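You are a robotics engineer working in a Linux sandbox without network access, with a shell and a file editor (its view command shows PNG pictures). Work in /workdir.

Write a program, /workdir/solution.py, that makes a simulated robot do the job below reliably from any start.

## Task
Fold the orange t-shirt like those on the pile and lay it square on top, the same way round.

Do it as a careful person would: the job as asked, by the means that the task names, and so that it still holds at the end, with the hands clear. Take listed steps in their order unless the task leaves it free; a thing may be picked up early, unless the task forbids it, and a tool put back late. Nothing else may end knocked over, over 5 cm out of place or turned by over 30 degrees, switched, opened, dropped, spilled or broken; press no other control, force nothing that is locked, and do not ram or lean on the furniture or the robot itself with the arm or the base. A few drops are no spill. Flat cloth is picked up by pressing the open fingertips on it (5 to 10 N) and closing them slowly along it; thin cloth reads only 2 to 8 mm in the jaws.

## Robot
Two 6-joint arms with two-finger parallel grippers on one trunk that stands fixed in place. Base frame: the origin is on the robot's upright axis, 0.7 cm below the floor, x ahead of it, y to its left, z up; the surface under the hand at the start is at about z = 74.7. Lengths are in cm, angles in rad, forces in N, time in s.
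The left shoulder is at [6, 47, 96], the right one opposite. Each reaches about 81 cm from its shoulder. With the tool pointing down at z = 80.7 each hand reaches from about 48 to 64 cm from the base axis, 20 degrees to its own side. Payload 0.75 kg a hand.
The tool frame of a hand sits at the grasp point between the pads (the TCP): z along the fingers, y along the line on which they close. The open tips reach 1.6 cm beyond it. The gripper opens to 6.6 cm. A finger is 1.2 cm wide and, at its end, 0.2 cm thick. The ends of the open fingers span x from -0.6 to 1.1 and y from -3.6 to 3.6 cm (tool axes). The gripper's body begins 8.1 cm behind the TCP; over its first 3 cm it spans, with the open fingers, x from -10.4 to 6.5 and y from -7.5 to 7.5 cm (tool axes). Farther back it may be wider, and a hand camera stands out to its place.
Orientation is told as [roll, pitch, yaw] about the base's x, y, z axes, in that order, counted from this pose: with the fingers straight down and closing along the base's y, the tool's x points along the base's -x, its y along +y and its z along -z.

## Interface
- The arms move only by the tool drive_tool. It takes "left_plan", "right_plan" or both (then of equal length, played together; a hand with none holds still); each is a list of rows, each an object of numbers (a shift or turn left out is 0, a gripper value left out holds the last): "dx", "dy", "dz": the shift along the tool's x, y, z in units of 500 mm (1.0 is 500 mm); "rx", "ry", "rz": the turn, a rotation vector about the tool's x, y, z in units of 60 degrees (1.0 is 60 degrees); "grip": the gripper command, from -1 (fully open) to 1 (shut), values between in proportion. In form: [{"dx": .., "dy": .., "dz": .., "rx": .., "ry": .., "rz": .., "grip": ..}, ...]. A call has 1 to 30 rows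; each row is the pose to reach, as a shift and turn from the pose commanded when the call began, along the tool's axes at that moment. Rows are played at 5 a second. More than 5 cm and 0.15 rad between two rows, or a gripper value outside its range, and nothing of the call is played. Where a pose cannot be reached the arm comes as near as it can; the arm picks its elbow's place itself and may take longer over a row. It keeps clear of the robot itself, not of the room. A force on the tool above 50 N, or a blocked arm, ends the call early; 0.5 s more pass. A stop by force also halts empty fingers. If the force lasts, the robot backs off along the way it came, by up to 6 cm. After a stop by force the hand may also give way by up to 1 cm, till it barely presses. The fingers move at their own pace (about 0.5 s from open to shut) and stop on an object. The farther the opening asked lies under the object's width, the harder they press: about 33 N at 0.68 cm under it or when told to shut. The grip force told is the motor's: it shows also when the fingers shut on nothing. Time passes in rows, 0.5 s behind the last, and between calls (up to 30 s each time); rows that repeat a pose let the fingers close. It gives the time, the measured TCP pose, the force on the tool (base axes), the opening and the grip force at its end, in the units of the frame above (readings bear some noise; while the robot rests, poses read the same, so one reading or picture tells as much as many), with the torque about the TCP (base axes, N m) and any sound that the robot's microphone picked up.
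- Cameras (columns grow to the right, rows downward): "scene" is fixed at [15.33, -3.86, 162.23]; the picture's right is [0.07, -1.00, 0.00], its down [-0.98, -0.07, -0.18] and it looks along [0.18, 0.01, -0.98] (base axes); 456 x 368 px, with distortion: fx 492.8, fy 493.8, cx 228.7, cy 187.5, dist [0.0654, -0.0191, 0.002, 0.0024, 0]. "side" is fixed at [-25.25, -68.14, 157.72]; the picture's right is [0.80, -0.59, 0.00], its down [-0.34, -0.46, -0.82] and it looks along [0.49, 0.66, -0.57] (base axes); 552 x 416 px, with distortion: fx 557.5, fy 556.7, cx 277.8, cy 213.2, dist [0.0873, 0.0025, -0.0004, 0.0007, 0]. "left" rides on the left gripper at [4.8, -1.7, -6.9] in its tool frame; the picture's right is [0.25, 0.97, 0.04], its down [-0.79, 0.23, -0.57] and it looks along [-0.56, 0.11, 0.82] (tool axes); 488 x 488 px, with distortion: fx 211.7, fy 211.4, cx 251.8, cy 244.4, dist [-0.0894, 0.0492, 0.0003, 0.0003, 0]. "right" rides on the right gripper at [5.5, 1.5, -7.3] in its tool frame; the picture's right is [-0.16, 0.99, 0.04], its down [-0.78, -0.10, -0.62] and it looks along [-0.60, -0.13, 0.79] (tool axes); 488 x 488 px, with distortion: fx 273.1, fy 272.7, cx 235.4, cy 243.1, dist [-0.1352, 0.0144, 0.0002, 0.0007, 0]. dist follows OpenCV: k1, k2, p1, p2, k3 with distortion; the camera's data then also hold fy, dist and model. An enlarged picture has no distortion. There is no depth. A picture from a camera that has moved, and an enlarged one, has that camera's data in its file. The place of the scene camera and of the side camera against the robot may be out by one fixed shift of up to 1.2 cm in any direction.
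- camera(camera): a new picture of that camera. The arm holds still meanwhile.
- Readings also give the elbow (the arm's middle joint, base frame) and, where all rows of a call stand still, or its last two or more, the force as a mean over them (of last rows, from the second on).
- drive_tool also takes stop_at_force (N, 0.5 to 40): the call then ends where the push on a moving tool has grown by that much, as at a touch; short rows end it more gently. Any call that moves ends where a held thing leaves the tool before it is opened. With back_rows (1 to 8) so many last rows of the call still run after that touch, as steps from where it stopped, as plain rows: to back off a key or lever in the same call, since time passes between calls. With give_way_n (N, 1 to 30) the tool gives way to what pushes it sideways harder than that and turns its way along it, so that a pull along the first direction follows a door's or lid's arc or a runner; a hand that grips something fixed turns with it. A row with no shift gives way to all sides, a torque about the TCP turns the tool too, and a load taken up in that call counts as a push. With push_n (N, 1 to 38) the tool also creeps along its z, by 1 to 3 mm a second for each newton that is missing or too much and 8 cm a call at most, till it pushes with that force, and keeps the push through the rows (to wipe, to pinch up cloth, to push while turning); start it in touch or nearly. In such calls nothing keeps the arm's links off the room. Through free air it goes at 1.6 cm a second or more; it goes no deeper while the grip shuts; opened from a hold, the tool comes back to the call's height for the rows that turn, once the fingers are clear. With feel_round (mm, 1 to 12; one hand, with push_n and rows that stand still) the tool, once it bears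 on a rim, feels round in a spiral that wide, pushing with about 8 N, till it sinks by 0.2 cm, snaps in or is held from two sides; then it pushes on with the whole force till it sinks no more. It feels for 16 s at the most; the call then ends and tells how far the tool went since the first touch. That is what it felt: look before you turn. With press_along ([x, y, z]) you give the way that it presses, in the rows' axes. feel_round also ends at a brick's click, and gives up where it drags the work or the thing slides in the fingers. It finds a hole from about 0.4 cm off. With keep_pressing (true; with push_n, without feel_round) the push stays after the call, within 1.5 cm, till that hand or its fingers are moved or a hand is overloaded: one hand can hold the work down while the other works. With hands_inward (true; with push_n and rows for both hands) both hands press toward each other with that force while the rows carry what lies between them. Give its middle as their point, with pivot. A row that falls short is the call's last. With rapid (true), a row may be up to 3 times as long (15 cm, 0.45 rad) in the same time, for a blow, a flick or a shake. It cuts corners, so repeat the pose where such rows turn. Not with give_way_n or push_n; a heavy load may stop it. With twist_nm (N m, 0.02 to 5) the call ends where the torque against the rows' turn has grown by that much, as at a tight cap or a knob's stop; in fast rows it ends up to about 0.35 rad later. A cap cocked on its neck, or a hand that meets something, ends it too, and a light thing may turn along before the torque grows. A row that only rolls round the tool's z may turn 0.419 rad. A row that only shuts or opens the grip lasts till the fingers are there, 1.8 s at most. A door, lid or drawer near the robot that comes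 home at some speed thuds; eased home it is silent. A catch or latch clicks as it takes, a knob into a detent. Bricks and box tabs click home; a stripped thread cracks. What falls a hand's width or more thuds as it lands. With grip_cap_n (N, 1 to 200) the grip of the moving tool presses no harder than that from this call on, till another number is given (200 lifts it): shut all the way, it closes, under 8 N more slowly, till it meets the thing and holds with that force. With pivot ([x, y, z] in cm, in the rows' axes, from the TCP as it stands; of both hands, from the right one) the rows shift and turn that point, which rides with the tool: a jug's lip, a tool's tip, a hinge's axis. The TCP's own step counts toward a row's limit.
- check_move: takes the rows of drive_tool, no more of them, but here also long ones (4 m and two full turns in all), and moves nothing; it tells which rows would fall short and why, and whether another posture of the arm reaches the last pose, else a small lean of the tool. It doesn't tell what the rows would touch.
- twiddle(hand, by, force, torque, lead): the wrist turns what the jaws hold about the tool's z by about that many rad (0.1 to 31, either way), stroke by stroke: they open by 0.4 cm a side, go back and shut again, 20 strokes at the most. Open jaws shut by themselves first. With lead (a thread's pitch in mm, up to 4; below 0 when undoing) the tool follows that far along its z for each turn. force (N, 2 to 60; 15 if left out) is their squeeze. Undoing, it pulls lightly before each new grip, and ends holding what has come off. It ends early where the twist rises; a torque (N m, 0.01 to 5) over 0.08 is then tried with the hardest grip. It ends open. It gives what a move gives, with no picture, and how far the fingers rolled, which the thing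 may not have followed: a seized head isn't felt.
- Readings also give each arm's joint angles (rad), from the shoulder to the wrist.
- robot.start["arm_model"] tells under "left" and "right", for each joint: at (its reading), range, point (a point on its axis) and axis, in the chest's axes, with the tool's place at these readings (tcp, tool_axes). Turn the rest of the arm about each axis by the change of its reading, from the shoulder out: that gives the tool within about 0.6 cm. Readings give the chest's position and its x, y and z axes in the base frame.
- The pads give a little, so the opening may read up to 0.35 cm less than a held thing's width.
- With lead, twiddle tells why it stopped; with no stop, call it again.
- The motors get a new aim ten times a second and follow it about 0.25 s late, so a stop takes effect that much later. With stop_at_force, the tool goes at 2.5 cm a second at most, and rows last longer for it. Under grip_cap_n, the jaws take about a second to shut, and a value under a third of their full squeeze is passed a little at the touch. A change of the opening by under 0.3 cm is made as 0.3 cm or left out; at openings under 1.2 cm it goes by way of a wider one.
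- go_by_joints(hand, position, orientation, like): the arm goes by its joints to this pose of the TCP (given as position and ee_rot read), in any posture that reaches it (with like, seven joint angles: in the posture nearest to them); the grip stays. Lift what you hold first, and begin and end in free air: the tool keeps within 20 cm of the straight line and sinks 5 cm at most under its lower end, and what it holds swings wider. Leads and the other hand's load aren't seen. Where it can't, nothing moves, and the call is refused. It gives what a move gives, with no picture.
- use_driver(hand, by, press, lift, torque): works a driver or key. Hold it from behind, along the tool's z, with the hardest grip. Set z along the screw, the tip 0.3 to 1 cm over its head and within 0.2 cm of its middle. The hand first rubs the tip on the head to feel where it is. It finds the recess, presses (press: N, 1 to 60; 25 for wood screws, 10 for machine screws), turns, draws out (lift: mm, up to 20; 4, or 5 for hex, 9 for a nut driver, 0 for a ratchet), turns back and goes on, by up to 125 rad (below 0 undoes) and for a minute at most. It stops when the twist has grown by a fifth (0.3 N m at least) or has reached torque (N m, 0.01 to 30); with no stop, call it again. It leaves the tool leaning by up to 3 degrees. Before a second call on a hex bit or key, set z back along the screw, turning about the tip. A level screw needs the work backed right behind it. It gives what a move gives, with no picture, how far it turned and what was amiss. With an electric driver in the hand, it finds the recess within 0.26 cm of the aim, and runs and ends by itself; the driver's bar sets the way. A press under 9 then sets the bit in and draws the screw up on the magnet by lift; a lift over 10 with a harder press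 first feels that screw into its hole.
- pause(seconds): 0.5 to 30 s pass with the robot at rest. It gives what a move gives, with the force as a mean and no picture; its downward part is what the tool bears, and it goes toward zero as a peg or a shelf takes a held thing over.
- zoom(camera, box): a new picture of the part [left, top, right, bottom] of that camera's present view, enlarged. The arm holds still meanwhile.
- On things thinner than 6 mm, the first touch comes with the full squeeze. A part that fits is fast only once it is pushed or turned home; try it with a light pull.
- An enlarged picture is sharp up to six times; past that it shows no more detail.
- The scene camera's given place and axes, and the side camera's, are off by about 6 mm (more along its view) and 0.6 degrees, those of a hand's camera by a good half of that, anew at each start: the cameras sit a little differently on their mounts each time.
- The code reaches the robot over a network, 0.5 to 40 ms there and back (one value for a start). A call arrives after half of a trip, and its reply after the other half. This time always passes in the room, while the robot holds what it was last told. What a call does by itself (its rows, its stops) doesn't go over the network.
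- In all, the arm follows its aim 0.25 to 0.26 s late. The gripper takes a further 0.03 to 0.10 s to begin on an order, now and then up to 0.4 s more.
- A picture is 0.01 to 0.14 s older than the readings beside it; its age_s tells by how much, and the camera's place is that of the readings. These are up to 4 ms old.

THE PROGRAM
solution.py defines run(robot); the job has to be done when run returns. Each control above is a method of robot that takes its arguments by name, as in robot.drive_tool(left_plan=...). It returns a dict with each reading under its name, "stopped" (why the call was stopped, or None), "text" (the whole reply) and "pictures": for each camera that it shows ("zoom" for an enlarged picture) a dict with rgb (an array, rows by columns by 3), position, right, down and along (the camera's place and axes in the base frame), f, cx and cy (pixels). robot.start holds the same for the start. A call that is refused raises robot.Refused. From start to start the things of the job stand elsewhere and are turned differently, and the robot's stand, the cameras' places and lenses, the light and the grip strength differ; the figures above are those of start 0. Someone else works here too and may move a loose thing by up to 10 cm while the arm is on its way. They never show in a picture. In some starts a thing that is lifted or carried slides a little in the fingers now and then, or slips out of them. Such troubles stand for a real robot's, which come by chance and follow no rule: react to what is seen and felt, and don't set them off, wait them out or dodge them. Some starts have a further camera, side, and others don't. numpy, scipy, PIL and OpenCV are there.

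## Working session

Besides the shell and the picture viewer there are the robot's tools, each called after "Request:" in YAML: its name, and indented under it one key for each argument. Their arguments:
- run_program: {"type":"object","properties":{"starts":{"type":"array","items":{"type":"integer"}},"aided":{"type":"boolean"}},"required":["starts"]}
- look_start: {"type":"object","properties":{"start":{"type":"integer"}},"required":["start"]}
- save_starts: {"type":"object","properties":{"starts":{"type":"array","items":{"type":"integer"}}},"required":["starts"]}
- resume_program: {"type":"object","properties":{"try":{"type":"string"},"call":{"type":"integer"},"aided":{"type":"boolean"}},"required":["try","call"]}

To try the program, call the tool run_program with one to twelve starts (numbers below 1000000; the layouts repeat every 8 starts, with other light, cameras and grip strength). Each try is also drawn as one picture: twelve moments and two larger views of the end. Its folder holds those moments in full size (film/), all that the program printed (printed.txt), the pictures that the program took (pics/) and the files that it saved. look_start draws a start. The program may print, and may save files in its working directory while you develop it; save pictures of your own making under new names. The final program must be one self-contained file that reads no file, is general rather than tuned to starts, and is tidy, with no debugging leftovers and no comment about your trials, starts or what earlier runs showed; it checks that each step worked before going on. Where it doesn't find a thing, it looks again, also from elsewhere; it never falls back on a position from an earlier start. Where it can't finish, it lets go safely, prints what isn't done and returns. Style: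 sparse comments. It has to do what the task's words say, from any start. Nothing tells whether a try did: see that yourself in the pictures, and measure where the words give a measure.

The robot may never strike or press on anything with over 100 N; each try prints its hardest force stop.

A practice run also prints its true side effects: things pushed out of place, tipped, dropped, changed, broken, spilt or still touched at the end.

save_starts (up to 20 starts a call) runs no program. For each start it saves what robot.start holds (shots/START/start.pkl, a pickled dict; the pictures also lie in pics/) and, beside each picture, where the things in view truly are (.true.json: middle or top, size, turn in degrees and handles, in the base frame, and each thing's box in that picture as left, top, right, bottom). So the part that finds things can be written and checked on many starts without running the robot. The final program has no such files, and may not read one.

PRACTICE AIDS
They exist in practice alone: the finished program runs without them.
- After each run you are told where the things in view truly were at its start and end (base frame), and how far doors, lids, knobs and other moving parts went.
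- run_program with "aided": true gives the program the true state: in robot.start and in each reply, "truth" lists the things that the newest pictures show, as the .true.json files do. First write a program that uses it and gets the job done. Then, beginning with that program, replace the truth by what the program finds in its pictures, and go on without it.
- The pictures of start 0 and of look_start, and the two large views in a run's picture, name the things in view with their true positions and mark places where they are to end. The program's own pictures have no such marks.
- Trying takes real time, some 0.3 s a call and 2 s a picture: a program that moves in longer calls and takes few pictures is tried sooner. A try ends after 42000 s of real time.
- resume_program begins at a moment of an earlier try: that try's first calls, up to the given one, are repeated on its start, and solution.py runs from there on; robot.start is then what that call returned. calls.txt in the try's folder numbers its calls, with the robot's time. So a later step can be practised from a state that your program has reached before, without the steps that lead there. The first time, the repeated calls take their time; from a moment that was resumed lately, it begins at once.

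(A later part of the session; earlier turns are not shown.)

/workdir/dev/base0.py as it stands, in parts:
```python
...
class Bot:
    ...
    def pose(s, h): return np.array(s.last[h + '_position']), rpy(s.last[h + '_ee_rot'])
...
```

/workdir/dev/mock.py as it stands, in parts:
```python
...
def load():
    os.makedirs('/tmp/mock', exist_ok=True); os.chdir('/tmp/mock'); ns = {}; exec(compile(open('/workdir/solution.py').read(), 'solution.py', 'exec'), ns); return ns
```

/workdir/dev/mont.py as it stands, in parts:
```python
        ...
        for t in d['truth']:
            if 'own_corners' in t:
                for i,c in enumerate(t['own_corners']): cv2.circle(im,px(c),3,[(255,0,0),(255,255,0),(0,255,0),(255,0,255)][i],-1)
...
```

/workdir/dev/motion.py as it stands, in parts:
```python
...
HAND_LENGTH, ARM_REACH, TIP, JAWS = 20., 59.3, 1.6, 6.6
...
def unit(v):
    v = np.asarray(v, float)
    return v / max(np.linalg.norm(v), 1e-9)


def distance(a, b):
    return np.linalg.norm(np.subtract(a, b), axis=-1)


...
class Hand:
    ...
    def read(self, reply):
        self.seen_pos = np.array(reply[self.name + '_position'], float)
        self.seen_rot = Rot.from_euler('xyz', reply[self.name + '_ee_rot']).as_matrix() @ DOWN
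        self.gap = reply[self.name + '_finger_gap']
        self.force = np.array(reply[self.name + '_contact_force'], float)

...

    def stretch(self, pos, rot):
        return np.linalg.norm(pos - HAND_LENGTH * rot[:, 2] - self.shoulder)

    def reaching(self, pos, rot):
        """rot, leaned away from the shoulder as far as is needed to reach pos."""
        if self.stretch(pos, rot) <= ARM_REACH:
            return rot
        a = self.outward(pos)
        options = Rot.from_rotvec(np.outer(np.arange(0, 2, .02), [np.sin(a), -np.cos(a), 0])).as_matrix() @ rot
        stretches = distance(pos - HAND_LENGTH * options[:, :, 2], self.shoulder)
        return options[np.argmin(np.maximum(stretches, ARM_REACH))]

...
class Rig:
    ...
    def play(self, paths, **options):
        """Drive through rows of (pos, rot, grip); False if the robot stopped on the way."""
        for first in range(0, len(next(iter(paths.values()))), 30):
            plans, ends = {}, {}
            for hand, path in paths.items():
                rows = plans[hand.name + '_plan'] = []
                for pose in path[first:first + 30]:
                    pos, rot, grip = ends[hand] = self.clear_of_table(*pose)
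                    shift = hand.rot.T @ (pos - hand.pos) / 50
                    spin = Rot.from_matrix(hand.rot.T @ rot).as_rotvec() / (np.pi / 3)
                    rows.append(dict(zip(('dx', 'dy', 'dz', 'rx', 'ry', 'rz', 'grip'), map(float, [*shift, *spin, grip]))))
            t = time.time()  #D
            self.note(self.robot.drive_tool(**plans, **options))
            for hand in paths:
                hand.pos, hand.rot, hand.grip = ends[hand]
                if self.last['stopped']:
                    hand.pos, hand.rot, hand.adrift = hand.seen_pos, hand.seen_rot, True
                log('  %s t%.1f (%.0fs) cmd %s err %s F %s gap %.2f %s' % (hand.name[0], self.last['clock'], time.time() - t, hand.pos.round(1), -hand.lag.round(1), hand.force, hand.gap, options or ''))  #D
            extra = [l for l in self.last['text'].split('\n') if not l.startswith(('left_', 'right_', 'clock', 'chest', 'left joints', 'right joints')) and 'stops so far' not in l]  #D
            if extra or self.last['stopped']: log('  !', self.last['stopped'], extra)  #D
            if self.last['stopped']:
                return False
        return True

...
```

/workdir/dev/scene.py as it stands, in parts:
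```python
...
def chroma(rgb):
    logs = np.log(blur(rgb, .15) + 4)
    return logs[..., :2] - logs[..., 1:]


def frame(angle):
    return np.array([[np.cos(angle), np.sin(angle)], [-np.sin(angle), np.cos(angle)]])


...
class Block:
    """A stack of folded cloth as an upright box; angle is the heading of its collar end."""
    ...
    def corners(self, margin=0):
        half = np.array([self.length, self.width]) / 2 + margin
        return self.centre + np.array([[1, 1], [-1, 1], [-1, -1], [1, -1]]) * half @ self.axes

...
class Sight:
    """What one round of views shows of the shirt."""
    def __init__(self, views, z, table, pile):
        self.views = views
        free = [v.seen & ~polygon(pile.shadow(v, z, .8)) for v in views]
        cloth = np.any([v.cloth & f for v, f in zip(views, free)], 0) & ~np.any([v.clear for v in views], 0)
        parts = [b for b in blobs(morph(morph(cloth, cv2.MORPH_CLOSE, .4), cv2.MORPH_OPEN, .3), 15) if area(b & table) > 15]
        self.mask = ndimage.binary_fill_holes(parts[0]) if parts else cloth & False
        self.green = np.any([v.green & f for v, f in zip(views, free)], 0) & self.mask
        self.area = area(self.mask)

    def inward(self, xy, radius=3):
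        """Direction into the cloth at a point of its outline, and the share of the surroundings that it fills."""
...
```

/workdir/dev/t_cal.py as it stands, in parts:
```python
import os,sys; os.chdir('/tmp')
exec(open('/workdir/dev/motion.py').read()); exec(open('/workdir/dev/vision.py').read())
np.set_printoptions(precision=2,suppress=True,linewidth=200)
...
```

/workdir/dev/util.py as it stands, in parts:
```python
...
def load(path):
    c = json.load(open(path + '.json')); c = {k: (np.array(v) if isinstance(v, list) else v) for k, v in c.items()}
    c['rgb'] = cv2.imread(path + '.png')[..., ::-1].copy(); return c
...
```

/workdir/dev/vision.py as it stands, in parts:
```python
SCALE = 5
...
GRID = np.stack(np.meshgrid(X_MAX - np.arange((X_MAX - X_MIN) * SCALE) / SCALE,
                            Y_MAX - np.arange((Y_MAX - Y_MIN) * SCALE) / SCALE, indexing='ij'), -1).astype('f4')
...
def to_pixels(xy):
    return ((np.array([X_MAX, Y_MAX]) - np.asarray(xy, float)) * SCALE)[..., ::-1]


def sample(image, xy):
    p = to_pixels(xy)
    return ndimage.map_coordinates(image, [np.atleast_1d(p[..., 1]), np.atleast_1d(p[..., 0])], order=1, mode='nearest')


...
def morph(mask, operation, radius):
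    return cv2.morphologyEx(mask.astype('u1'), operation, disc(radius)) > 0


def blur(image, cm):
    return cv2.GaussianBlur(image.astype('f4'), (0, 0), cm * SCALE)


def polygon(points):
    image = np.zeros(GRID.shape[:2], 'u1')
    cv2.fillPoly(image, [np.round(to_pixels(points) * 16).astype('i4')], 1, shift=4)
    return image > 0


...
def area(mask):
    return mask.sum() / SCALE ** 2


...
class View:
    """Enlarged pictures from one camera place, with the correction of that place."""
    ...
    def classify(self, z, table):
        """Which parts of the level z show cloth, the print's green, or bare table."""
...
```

View /workdir/m.png

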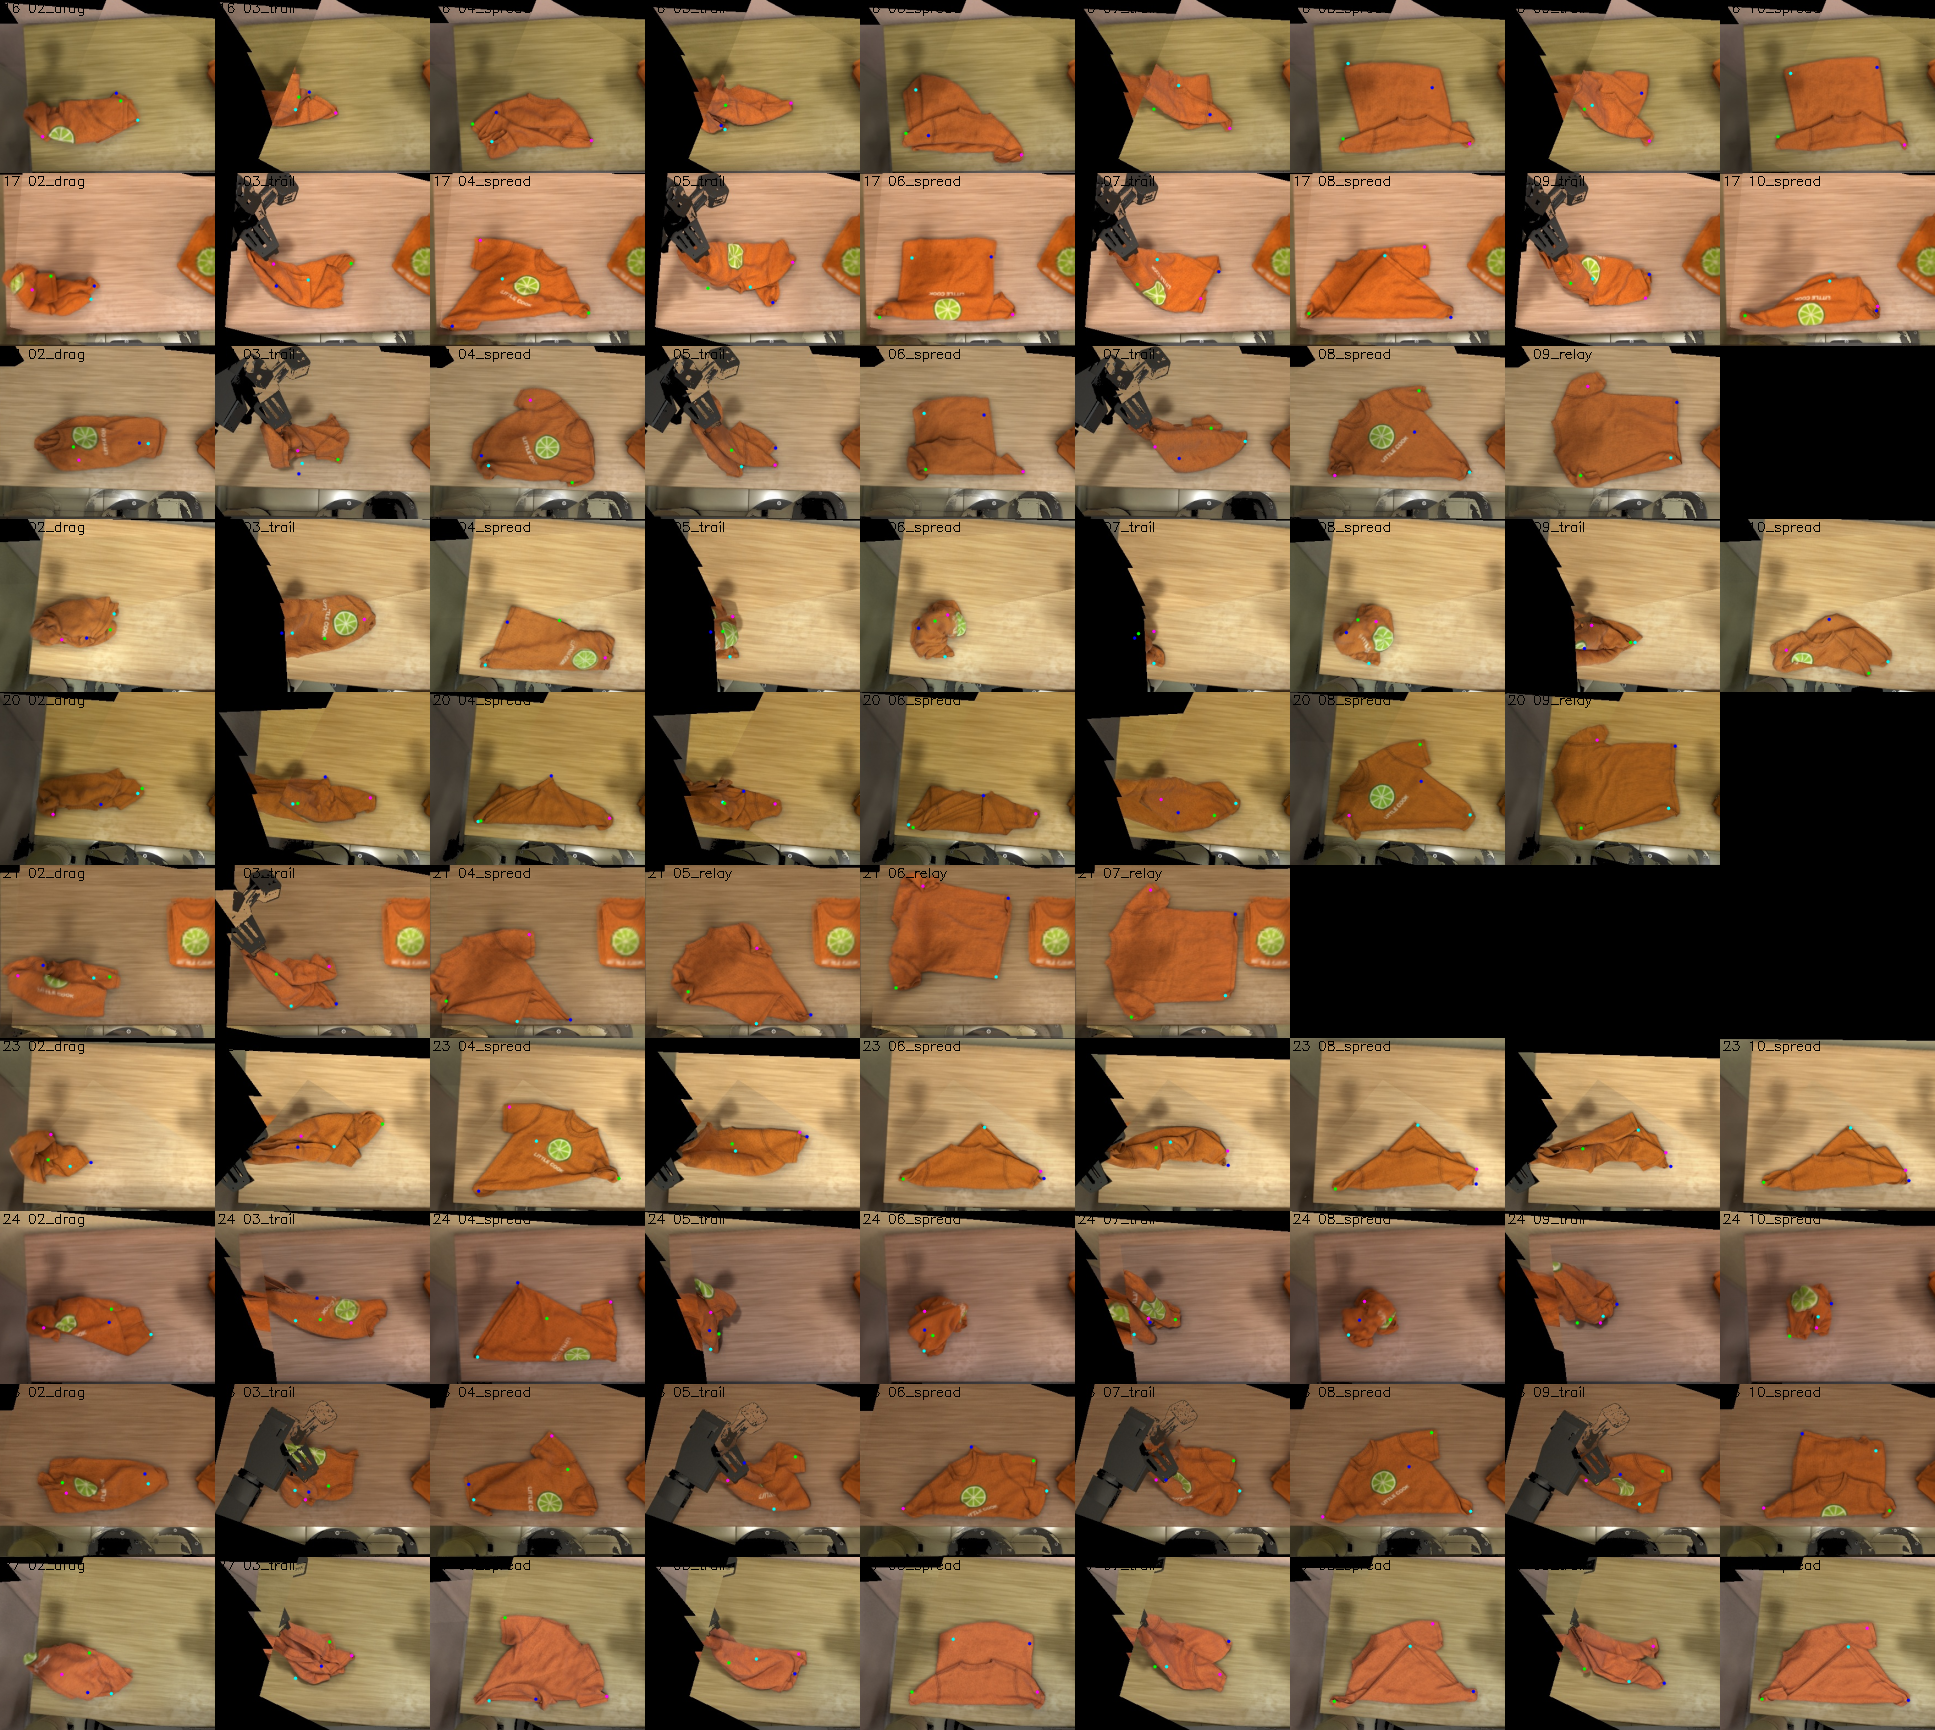

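```bash
cd /workdir && python3 dev/mont.py 007 18,20,21 'relay|04_spread' 1.25 4; grep -v "^  !" runs/007_start21/log.txt | sed -n '/LOOK 4/,/LOOK 5/p' | cut -c1-200; grep -h "^span" runs/007_start{16,17}/log.txt | awk '{printf "%s/%s ", $2,$4}'
```

```text
LOOK 4 spread area 1124 [[23.7, 0.9, 74.6], [23.2, 20.4, 74.0], [30.6, 46.1, 74.9], [54.7, 15.9, 74.9]] [49.2, 42.5, 74.5] 0.61 real 1305
STATE 1 0.61 [(0, 3)] False
pinch [('left', array([54.18, 17.  , 73.85]), 135, array([ 0.,  0., 45.])), ('right', array([24.85,  3.5 , 73.85]), 58, array([  0.,   0., 148.]))]
  l t117.6 (4s) cmd [54.2 17.  79.2] err [-0.5 -0.  -0.8] F [ 1.2 -0.9  1.1] gap 6.60 
  r t117.6 (4s) cmd [24.9  3.5 79.2] err [ 0.1 -0.3 -0.6] F [-0.1  1.5  2.4] gap 6.42 
  l t118.3 (3s) cmd [54.7 17.  77.1] err [-1.   0.2 -1.1] F [-11.1   5.7   2.1] gap 6.60 
  r t118.3 (3s) cmd [24.7  3.8 77. ] err [ 0.1 -0.7 -0.7] F [-0.8 -4.3  2.2] gap 6.42 
  l t124.1 (72s) cmd [54.7 17.  77.1] err [-0.4  0.  -1.5] F [-3.5  1.3  8.5] gap 0.42 {'push_n': 7}
  r t124.1 (72s) cmd [24.7  3.8 77. ] err [ 0.2 -0.1 -1.7] F [-0.6 -0.2  9.5] gap 0.35 {'push_n': 7}
relay False 13.531088174326689
  l t127.0 (44s) cmd [ 30.   30.  116.7] err [ 23.8 -12.7 -30.8] F [-0.6  0.5 -3. ] gap 0.40 
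  r t127.0 (44s) cmd [ 32.5  -3.  110.5] err [ -7.8   6.  -24.3] F [ 2.6  5.3 -3.4] gap 0.33 
  l t128.2 (16s) cmd [71.  30.  77.4] err [-15.4 -16.8   8.1] F [-12.5   4.1   5.3] gap 0.40 
  r t128.2 (16s) cmd [63.  -3.  77.4] err [-39.1   2.5   3.8] F [ 6.1 10.8 -2.1] gap 0.33 
  l t130.8 (30s) cmd [71.  30.  87.4] err [-16.  -16.9  -3. ] F [-1.3  1.5 -1. ] gap 4.00 
  r t130.8 (30s) cmd [63.  -3.  87.4] err [-38.6   1.3  -3.9] F [ 3.1  8.8 -1.5] gap 4.05 
  l t131.5 (1s) cmd [ 30.  45. 112.] err [ 24.9 -32.5 -26.1] F [-2.   1.4  0.7] gap 4.00 
  r t131.5 (1s) cmd [ 30. -45. 112.] err [ -5.2  42.8 -27.6] F [ 2.7  9.9 -2.2] gap 4.05 
  l t139.0 (1s) cmd [ 34.  21. 119.] err [ 0.2  0.  -0.7] F [-6.2  6.3 -8.3] gap 6.60 
  r t139.0 (1s) cmd [ 34. -21. 119.] err [ 0.1 -0.3 -0.7] F [-7.7 -6.3 -8.3] gap 6.60 
  l t140.3 (1s) cmd [ 37.5  20.  120. ] err [ 0.1  0.1 -0.7] F [-7.2  6.4 -8.5] gap 6.60 
  r t140.3 (1s) cmd [ 37.5 -20.  120. ] err [ 0.1 -0.2 -0.7] F [-7.5 -6.6 -9.7] gap 6.60 
  l t141.6 (1s) cmd [ 41.  19. 120.] err [ 0.2 -0.1 -0.5] F [ 4.  -2.3  5.5] gap 6.60 
  r t141.6 (1s) cmd [ 41. -19. 120.] err [ 0.1 -0.1 -0.6] F [1.5 1.4 4.2] gap 6.60 
LOOK 5 relay area 1127 [[25.6, -8.2, 75.4], [22.3, 11.6, 73.9], [34.0, 36.3, 74.5], [49.8, 11.4, 76.8]] [52.6, 31.8, 74.6] 0.62 real 1489
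41.5/39.5 45.0/41.7 41.5/40.2 45.0/42.5 48.5/44.3 41.5/40.8 45.0/43.9 48.5/46.2 52.0/47.8 41.5/40.8 45.0/44.0 48.5/45.9 52.0/47.5 41.5/41.0 45.0/44.3 48.5/46.8 52.0/49.4 41.5/41.0 45.0/44.1 48.5/46.7 52.0/48.7 41.5/40.9 45.0/44.4 48.5/47.0 52.0/49.2 41.5/40.9 45.0/44.1 48.5/46.3 52.0/47.9 
```

View /workdir/m.png

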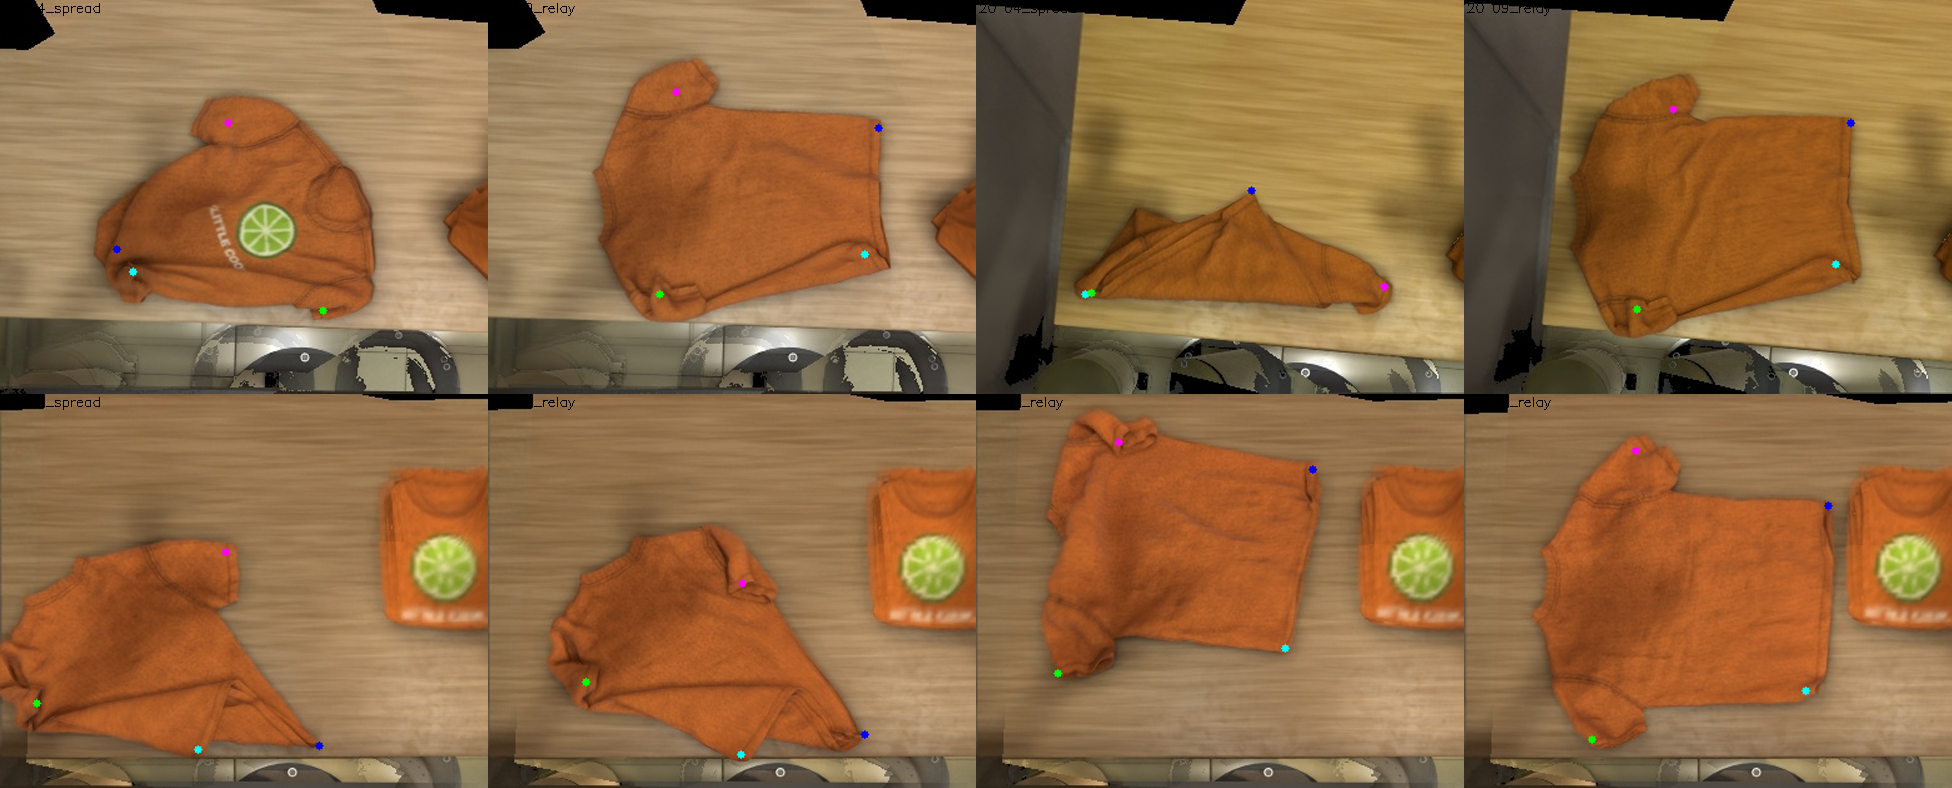

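```bash
cd /workdir && grep -h -B2 "out of reach" runs/007_start{18,21}/log.txt | cut -c1-420 | head -14; echo; grep -v "^  !" runs/007_start19/log.txt | sed -n '/LOOK 4/,/LOOK 6/p' | grep -v "(1s)\|(0s)\|(2s)" | cut -c1-170;  grep -v "^  !" runs/007_start24/log.txt | sed -n '/LOOK 4/,/LOOK 6/p' | grep -v "(1s)\|(0s)\|(2s)" | cut -c1-170; for k in 16 17 18 19 20 21 23 24 26 27; do echo -n "$k: "; grep push_n runs/007_start$k/log.txt | sed -E 's/^  (.) t[0-9.]+ \(([0-9]+)s\).*gap ([0-9.]+).*/\1\3(\2)/' | tr '\n' ' '; echo; done; tail -5 runs/007_start21/calls.txt
```

```text
  l t240.3 (85s) cmd [62.7  5.7 76.7] err [ 0.1 -0.9 -0.7] F [-10.9   7.1  10.8] gap 0.44 {'push_n': 7}
  r t240.3 (85s) cmd [ 35.  -11.5  76.6] err [ 0.2  0.1 -1.1] F [-0.3 -1.1  9.3] gap 0.52 {'push_n': 7}
  ! None ['left hand out of reach, approached as far as the arm can: row 8 (row 8: joint 2 at its end (1 is at the shoulder); short by 0.0 cm and 0.0 rad)']
--
  l t127.0 (44s) cmd [ 30.   30.  116.7] err [ 23.8 -12.7 -30.8] F [-0.6  0.5 -3. ] gap 0.40 
  r t127.0 (44s) cmd [ 32.5  -3.  110.5] err [ -7.8   6.  -24.3] F [ 2.6  5.3 -3.4] gap 0.33 
  ! None ['right hand out of reach, approached as far as the arm can: row 12 (row 12: joint 6 at its end (1 is at the shoulder); short by 0.4 cm and 0.052 rad)']
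  l t128.2 (16s) cmd [71.  30.  77.4] err [-15.4 -16.8   8.1] F [-12.5   4.1   5.3] gap 0.40 
  r t128.2 (16s) cmd [63.  -3.  77.4] err [-39.1   2.5   3.8] F [ 6.1 10.8 -2.1] gap 0.33 
  ! None ['left hand out of reach, approached as far as the arm can: row 2 (row 2: joint 2 at its end (1 is at the shoulder); short by 3.7 cm and 0.0 rad)']
  l t130.8 (30s) cmd [71.  30.  87.4] err [-16.  -16.9  -3. ] F [-1.3  1.5 -1. ] gap 4.00 
  r t130.8 (30s) cmd [63.  -3.  87.4] err [-38.6   1.3  -3.9] F [ 3.1  8.8 -1.5] gap 4.05 
  ! None ['left hand out of reach, approached as far as the arm can: row 3 (row 3: the arm is stretched; short by 2.4 cm and 0.017 rad)']
  l t131.5 (1s) cmd [ 30.  45. 112.] err [ 24.9 -32.5 -26.1] F [-2.   1.4  0.7] gap 4.00 

LOOK 4 spread area 752 [[42.6, 23.9, 74.2], [26.9, 32.0, 75.3], [43.1, 5.0, 74.3], [29.6, -11.6, 75.2]] [27.6, -11.3, 74.7] 0.43 real 1244
STATE 1 0.43 [] False
T1 [42.6  3.8] [20.1  32.28  1.3  20.15]
pinch [('left', array([40.76,  4.59, 73.97]), 157, array([   0.,    0., -113.]))]
  l t112.4 (3s) cmd [40.8  4.6 79.3] err [ 0.1  0.5 -0.6] F [-0.4  0.4  2. ] gap 6.59 
  l t113.1 (3s) cmd [40.7  4.  77.1] err [-0.2  0.8 -0.9] F [-7.2  7.1  2.4] gap 6.59 
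  l t116.8 (50s) cmd [40.7  4.  77.1] err [-0.2  0.2 -1.4] F [-4.2  4.9  7.8] gap 0.46 {'push_n': 7}
  l t123.1 (81s) cmd [ 40.  23. 104.] err [-0.1 -0.3 -0.8] F [-0.9 -1.1  0.9] gap 0.44 
  r t125.2 (19s) cmd [ 30. -45. 112.] err [ 0.3  0.1 -0.2] F [4.4 0.6 3.1] gap 6.59 
  r t127.2 (17s) cmd [ 34. -21. 119.] err [ 0.2  0.1 -0.7] F [-7.  -6.9 -8.5] gap 6.59 
  r t128.4 (14s) cmd [ 37.5 -20.  120. ] err [ 0.2 -0.1 -0.8] F [-6.8 -7.4 -8.6] gap 6.59 
  r t129.5 (14s) cmd [ 41. -19. 120.] err [ 0.3 -0.1 -0.6] F [3.7 2.5 4.8] gap 6.59 
LOOK 5 trail area 76 [[38.9, 28.1, 86.8], [29.9, 21.1, 75.6], [39.1, 23.7, 101.6], [44.6, 20.2, 83.7]] [43.3, 19.7, 82.1] 0.13 real 1451
pinch [('right', array([50.37, 26.05, 73.97]), -127, None)]
  l t131.9 (30s) cmd [ 40.  23. 114.] err [-0.2 -0.2 -1.3] F [-5.6  4.  -4.1] gap 4.03 
  r t131.9 (30s) cmd [ 41. -19. 130.] err [ 0.6  0.4 -1.7] F [-0.5 -2.2 -4.5] gap 3.99 
  l t134.3 (8s) cmd [ 30.  45. 112.] err [ 0.2 -0.1 -0.9] F [ 4.  -1.2  2.9] gap 6.59 
  r t134.3 (8s) cmd [ 30. -45. 112.] err [ 0.1  0.2 -0.3] F [5.2 1.4 3.3] gap 6.59 
LOOK 6 spread area 269 [[40.4, 30.7, 74.4], [30.0, 21.1, 75.6], [42.9, 24.8, 82.6], [45.2, 20.2, 74.4]] [43.8, 20.0, 74.3] 0.17 real 1499
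LOOK 4 spread area 997 [[53.9, 20.1, 76.0], [27.0, 34.8, 76.9], [41.0, 9.6, 74.8], [47.0, -13.6, 75.0]] [30.6, -11.4, 74.9] 0.58 real 1262
STATE 1 0.58 [] False
T1 [25.8  4.8] [32.   30.02 15.94 28.07]
pinch [('left', array([27.03,  3.22, 74.63]), -52, array([   0.,    0., -142.]))]
  l t121.9 (3s) cmd [27.   3.2 79.9] err [-0.   0.3 -0.2] F [ 0.7 -2.   2.1] gap 6.60 
  l t122.6 (3s) cmd [27.1  2.9 77.4] err [-0.1  0.7 -0.4] F [-1.8  5.1  1.3] gap 6.60 
  l t130.6 (112s) cmd [27.1  2.9 77.4] err [ 0.2  0.2 -1. ] F [1.3 2.5 9.3] gap 0.48 {'push_n': 7}
  l t137.1 (72s) cmd [ 40.   20.1 107.3] err [ 0.1 -0.1 -1.1] F [ 3.6 -3.8  2.4] gap 0.42 
  l t137.8 (7s) cmd [ 40.   23.  104.6] err [-0.1 -0.3 -0.7] F [ 0.4 -0.2  0.2] gap 0.42 
  r t140.0 (17s) cmd [ 30. -45. 112.] err [ 0.4 -0.  -0.3] F [4.3 0.3 4.2] gap 6.60 
  r t142.1 (18s) cmd [ 34. -21. 119.] err [ 0.2 -0.1 -0.8] F [-8.1 -6.4 -9.3] gap 6.60 
  r t143.2 (10s) cmd [ 37.5 -20.  120. ] err [ 0.1 -0.3 -0.8] F [-6.3 -6.4 -8. ] gap 6.60 
  r t144.5 (11s) cmd [ 41. -19. 120.] err [ 0.2 -0.1 -0.5] F [3.8 2.1 5.4] gap 6.60 
LOOK 5 trail area 204 [[36.6, 28.5, 75.0], [29.7, 28.2, 75.1], [35.3, 25.1, 82.5], [43.2, 28.1, 77.4]] [35.4, 20.2, 90.3] 0.12 real 1522
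pinch [('right', array([47.28, 38.78, 74.63]), -108, None)]
  l t147.0 (29s) cmd [ 40.   23.  114.6] err [-0.2 -0.1 -1.4] F [-7.9  5.1 -6.3] gap 4.03 
  r t147.0 (29s) cmd [ 41. -19. 130.] err [ 0.5  0.6 -1.8] F [-0.2 -1.4 -4.7] gap 4.00 
  l t149.3 (7s) cmd [ 30.  45. 112.] err [-0.1 -0.2 -0.8] F [ 4.8 -0.4  3.2] gap 6.60 
  r t149.3 (7s) cmd [ 30. -45. 112.] err [ 0.3  0.2 -0.2] F [3.8 0.1 3.4] gap 6.60 
LOOK 6 spread area 266 [[36.7, 28.5, 75.0], [29.2, 28.7, 74.9], [34.7, 25.5, 75.2], [43.5, 28.6, 74.8]] [36.2, 17.3, 74.9] 0.17 real 1570
16: l0.33(127) l0.66(240) r0.18(50) l0.39(171) r0.36(69) l0.48(114) r0.42(112) l0.51(30) r0.45(75) 
17: l0.82(318) l0.37(102) r0.58(160) l0.41(65) r0.24(50) l0.51(96) r0.41(95) l0.37(38) r0.48(44) 
18: l0.18(96) l0.67(172) r0.41(124) l0.59(122) r0.48(178) l0.63(218) r0.52(117) l0.44(85) r0.52(85) 
19: l0.63(337) l0.48(77) r0.63(126) l0.46(50) l1.15(135) l0.65(296) r0.29(112) 
20: l0.65(298) l0.61(213) r0.46(56) l0.78(41) r0.67(158) l0.46(159) r0.67(113) l2.58(85) r2.73(85) 
21: l0.66(288) l0.70(176) r0.26(54) l0.42(72) r0.35(72) l0.77(206) r0.62(206) l0.55(101) r0.53(101) 
23: l0.53(113) l0.37(96) r0.51(125) l0.69(95) r0.76(201) l0.46(58) r0.85(67) l0.69(111) r0.67(97) 
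24: l0.36(136) l0.42(148) r0.42(215) l0.48(112) l0.87(118) l0.68(160) 
26: l0.16(149) l0.52(304) r0.24(55) l0.30(70) r0.44(129) l0.42(123) r0.40(130) l0.40(40) r0.48(75) 
27: l0.34(300) l0.62(166) r0.62(126) l0.41(39) r0.66(233) l0.76(116) r0.39(60) l0.73(113) r0.67(93) 
184 209.4 s drive_tool
185 209.4 s zoom
186 209.4 s zoom
187 209.4 s zoom
188 209.4 s zoom
```

```bash
cd /workdir && python3 - <<'E'
s=open('dev/motion.py').read()
s=s.replace('''    def stretch(self, pos, rot):
        return np.linalg.norm(pos - HAND_LENGTH * rot[:, 2] - self.shoulder)
''','''    def stretch(self, pos, rot):
        """Distance of the wrist from the shoulder, more where the upper arm would sink too low."""
        wrist = pos - HAND_LENGTH * rot[..., 2] - self.shoulder
        length = np.linalg.norm(wrist, axis=-1)
        rise = np.arcsin(wrist[..., 2] / length) + np.arccos(np.minimum(length / 60, 1))
        return np.maximum(length, ARM_REACH + 10 * (.13 - rise))
''').replace('''        stretches = distance(pos - HAND_LENGTH * options[:, :, 2], self.shoulder)
        return options[np.argmin(np.maximum(stretches, ARM_REACH))]''','''        return options[np.argmin(np.maximum(self.stretch(pos, options), ARM_REACH))]''')
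s=s.replace('''            for hand in paths:
                hand.pos, hand.rot, hand.grip = ends[hand]
                if self.last['stopped']:
''','''            stopped = self.last['stopped'] or 'out of reach' in self.last['text']
            for hand in paths:
                hand.pos, hand.rot, hand.grip = ends[hand]
                if stopped:
''').replace('''            if self.last['stopped']:
                return False''','''            if stopped:
                return False''')
open('dev/motion.py','w').write(s)
import numpy as np
# exact j2 against the approximation
for L in (50,55,57,58,58.8,59.3,59.6):
    a=np.arccos((30.59**2+L*L-900)/(2*30.59*L)); el=np.pi/2-1.2217-.196-a
    print(L,'lowest wrist exact',L*np.sin(el),'approx',L*np.sin(.13-np.arccos(L/60)),L*np.sin(.10-np.arccos(L/60)))
E
cat > dev/shirt.py <<'E'
# Half of the flat shirt: along (from the neck towards the collar's side) and across.
NAPE, NECK, SHOULDER, CUFF, UNDERCUFF, ARMPIT, HEM, HEM_MIDDLE = HALF = np.array(
    [[-1.5, 0], [0, 5.3], [-4.8, 14.7], [-14, 26.3], [-21, 21], [-19.8, 17], [-46.6, 16.5], [-46.6, 0]])


class Pose:
    """Where the shirt lies: its neck, and the heading from the hem to the neck."""

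    def __init__(self, x, y, angle):
        self.origin, self.angle, self.axes = np.array([x, y]), angle, frame(angle)

    def world(self, points):
        return self.origin + np.asarray(points) @ self.axes

    def local(self, points):
        return (np.asarray(points) - self.origin) @ self.axes.T


def along(corners, side=1):
    """Points one centimetre apart on a run of the half outline, each with its outward normal."""
    rows = []
    for a, b in zip(corners, corners[1:]):
        count = max(1, int(round(distance(a, b))))
        rows += [[a + (b - a) * (i + .5) / count, unit(b - a)[::-1] * [1, -1]] for i in range(count)]
    return np.array(rows) * [1, side]


def misfit(sight, pose, marks):
    """Distance of each mark from the outline, the more where the outline faces another way."""
    points, normals = pose.world(marks[:, 0]), marks[:, 1] @ pose.axes
    facing = (sample(sight.depth, points - normals) - sample(sight.depth, points + normals)) / 2
    return np.hypot(sample(sight.depth, points), 2 * (1 - facing))


def refine(sight, pose, marks):
    x = [*pose.origin, pose.angle]
    for noise in (2, .8):
        x = least_squares(lambda x: sample(sight.depth, Pose(*x).world(marks[:, 0])), x, loss='cauchy', f_scale=noise,
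                          x_scale=[1, 1, .04], diff_step=1e-3, max_nfev=30).x
    return Pose(*x)
E
python3 - <<'E'
s=open('/workdir/dev/scene.py').read()
s=s.replace('''        self.area = area(self.mask)
''','''        self.area = area(self.mask)
        self.depth = blur(ndimage.distance_transform_edt(self.mask) - ndimage.distance_transform_edt(~self.mask), .3) / SCALE
''')
open('/workdir/dev/scene.py','w').write(s)
E
cat > dev/off.py <<'E'
import os,sys,glob; os.makedirs('/tmp/mock',exist_ok=True); os.chdir('/tmp/mock')
for _f in ('motion','vision','scene','shirt','job'): exec(compile(open(f'/workdir/dev/{_f}.py').read(),_f+'.py','exec'))
def load_views(d):
    V=[]
    for tiles,tool,e in d['views']:
        v=View([{**t,'rgb':cv2.imdecode(t['rgb'],1)} for t in tiles],tool); v.error=e; V.append(v)
    return V
def load_look(f,full=False):
    d=pickle.load(open(f,'rb')); p=d['pile']; d['pile']=Block(p['centre'],p['angle'],p['length'],p['width'],p['height']); d['pile'].lime=p['lime']
    if full:
        V=load_views(d); top=polygon(d['table'])
        for v in V: v.classify(d['z'],top)
        s=Sight(V,d['z'],top,d['pile'])
    else:
        s=Sight.__new__(Sight); s.mask=np.unpackbits(d['mask']).reshape(GRID.shape[:2])>0; s.area=area(s.mask)
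        s.depth=blur(ndimage.distance_transform_edt(s.mask)-ndimage.distance_transform_edt(~s.mask),.3)/SCALE
    d['im']=cv2.imread(f[:-3]+'jpg'); d['tee']=next((t for t in d['truth'] if 'own_corners' in t),None)
    if not full:
        c=chroma(d['im'][...,::-1]); s.green=morph((c[...,0]<-.02)&(c[...,1]>.2),cv2.MORPH_CLOSE,.6)&s.mask
    return s,d
def line(im,pts,col,closed=True): cv2.polylines(im,[np.round(to_pixels(pts)*16).astype('i4')],closed,col,1,cv2.LINE_AA,4)
def dot(im,p,col,r=2): cv2.circle(im,tuple(np.round(to_pixels(p[:2])).astype(int).tolist()),r,col,-1)
def sheet(ims,cols,sc=1,box=(52,-26)):
    ims=[cv2.resize(i[30:360,(64-box[0])*5:(64-box[1])*5],None,fx=sc,fy=sc,interpolation=cv2.INTER_AREA if sc<1 else cv2.INTER_CUBIC) for i in ims]; ims+=[ims[0]*0]*(-len(ims)%cols)
    cv2.imwrite('/workdir/m.png',np.vstack([np.hstack(ims[i:i+cols]) for i in range(0,len(ims),cols)]))
def text(im,s,row=0): cv2.putText(im,s,(66,48+18*row),0,.55,(255,255,255),3); cv2.putText(im,s,(66,48+18*row),0,.55,(0,0,0),1)
E
cat > /tmp/t.py <<'E'
exec(open('/workdir/dev/off.py').read())
ims=[]
for f,g in (('21/look07_relay',(48,40,1.55)),('21/look04_spread',(50,43,.9)),('27/look10_spread',(52,25,.85)),('26/look08_spread',(57,28,.85)),('23/look04_spread',(50,2,-.8)),('16/look10_spread',(14,7,3.2))):
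    s,d=load_look(f'/workdir/runs/007_start{f}.pkl')
    m=np.concatenate([along(HALF,1),along(HALF,-1)]); p=refine(s,Pose(*g),m)
    line(d['im'],p.world(np.vstack([HALF,HALF[::-1]*[1,-1]])),(255,0,0)); ims.append(d['im'])
sheet(ims,3,1.5)
E
python3 /tmp/t.py
```

```text
50 lowest wrist exact -21.318595350850206 approx -22.00390037306448 -23.340736648615337
55 lowest wrist exact -14.953851139786241 approx -15.259696000891807 -16.837813476699903
57 lowest wrist exact -10.729897085134251 approx -10.628371995523914 -12.303347697168382
58 lowest wrist exact -7.9452095347997105 approx -7.456753156190492 -9.178698998925766
58.8 lowest wrist exact -5.177813755827211 approx -4.132279703434705 -5.889794936351019
59.3 lowest wrist exact -3.0580249269412465 approx -1.3579357210344505 -3.1355914274588943
59.6 lowest wrist exact -1.5583334182186337 approx 0.8621256347645334 -0.9258070607830979
```

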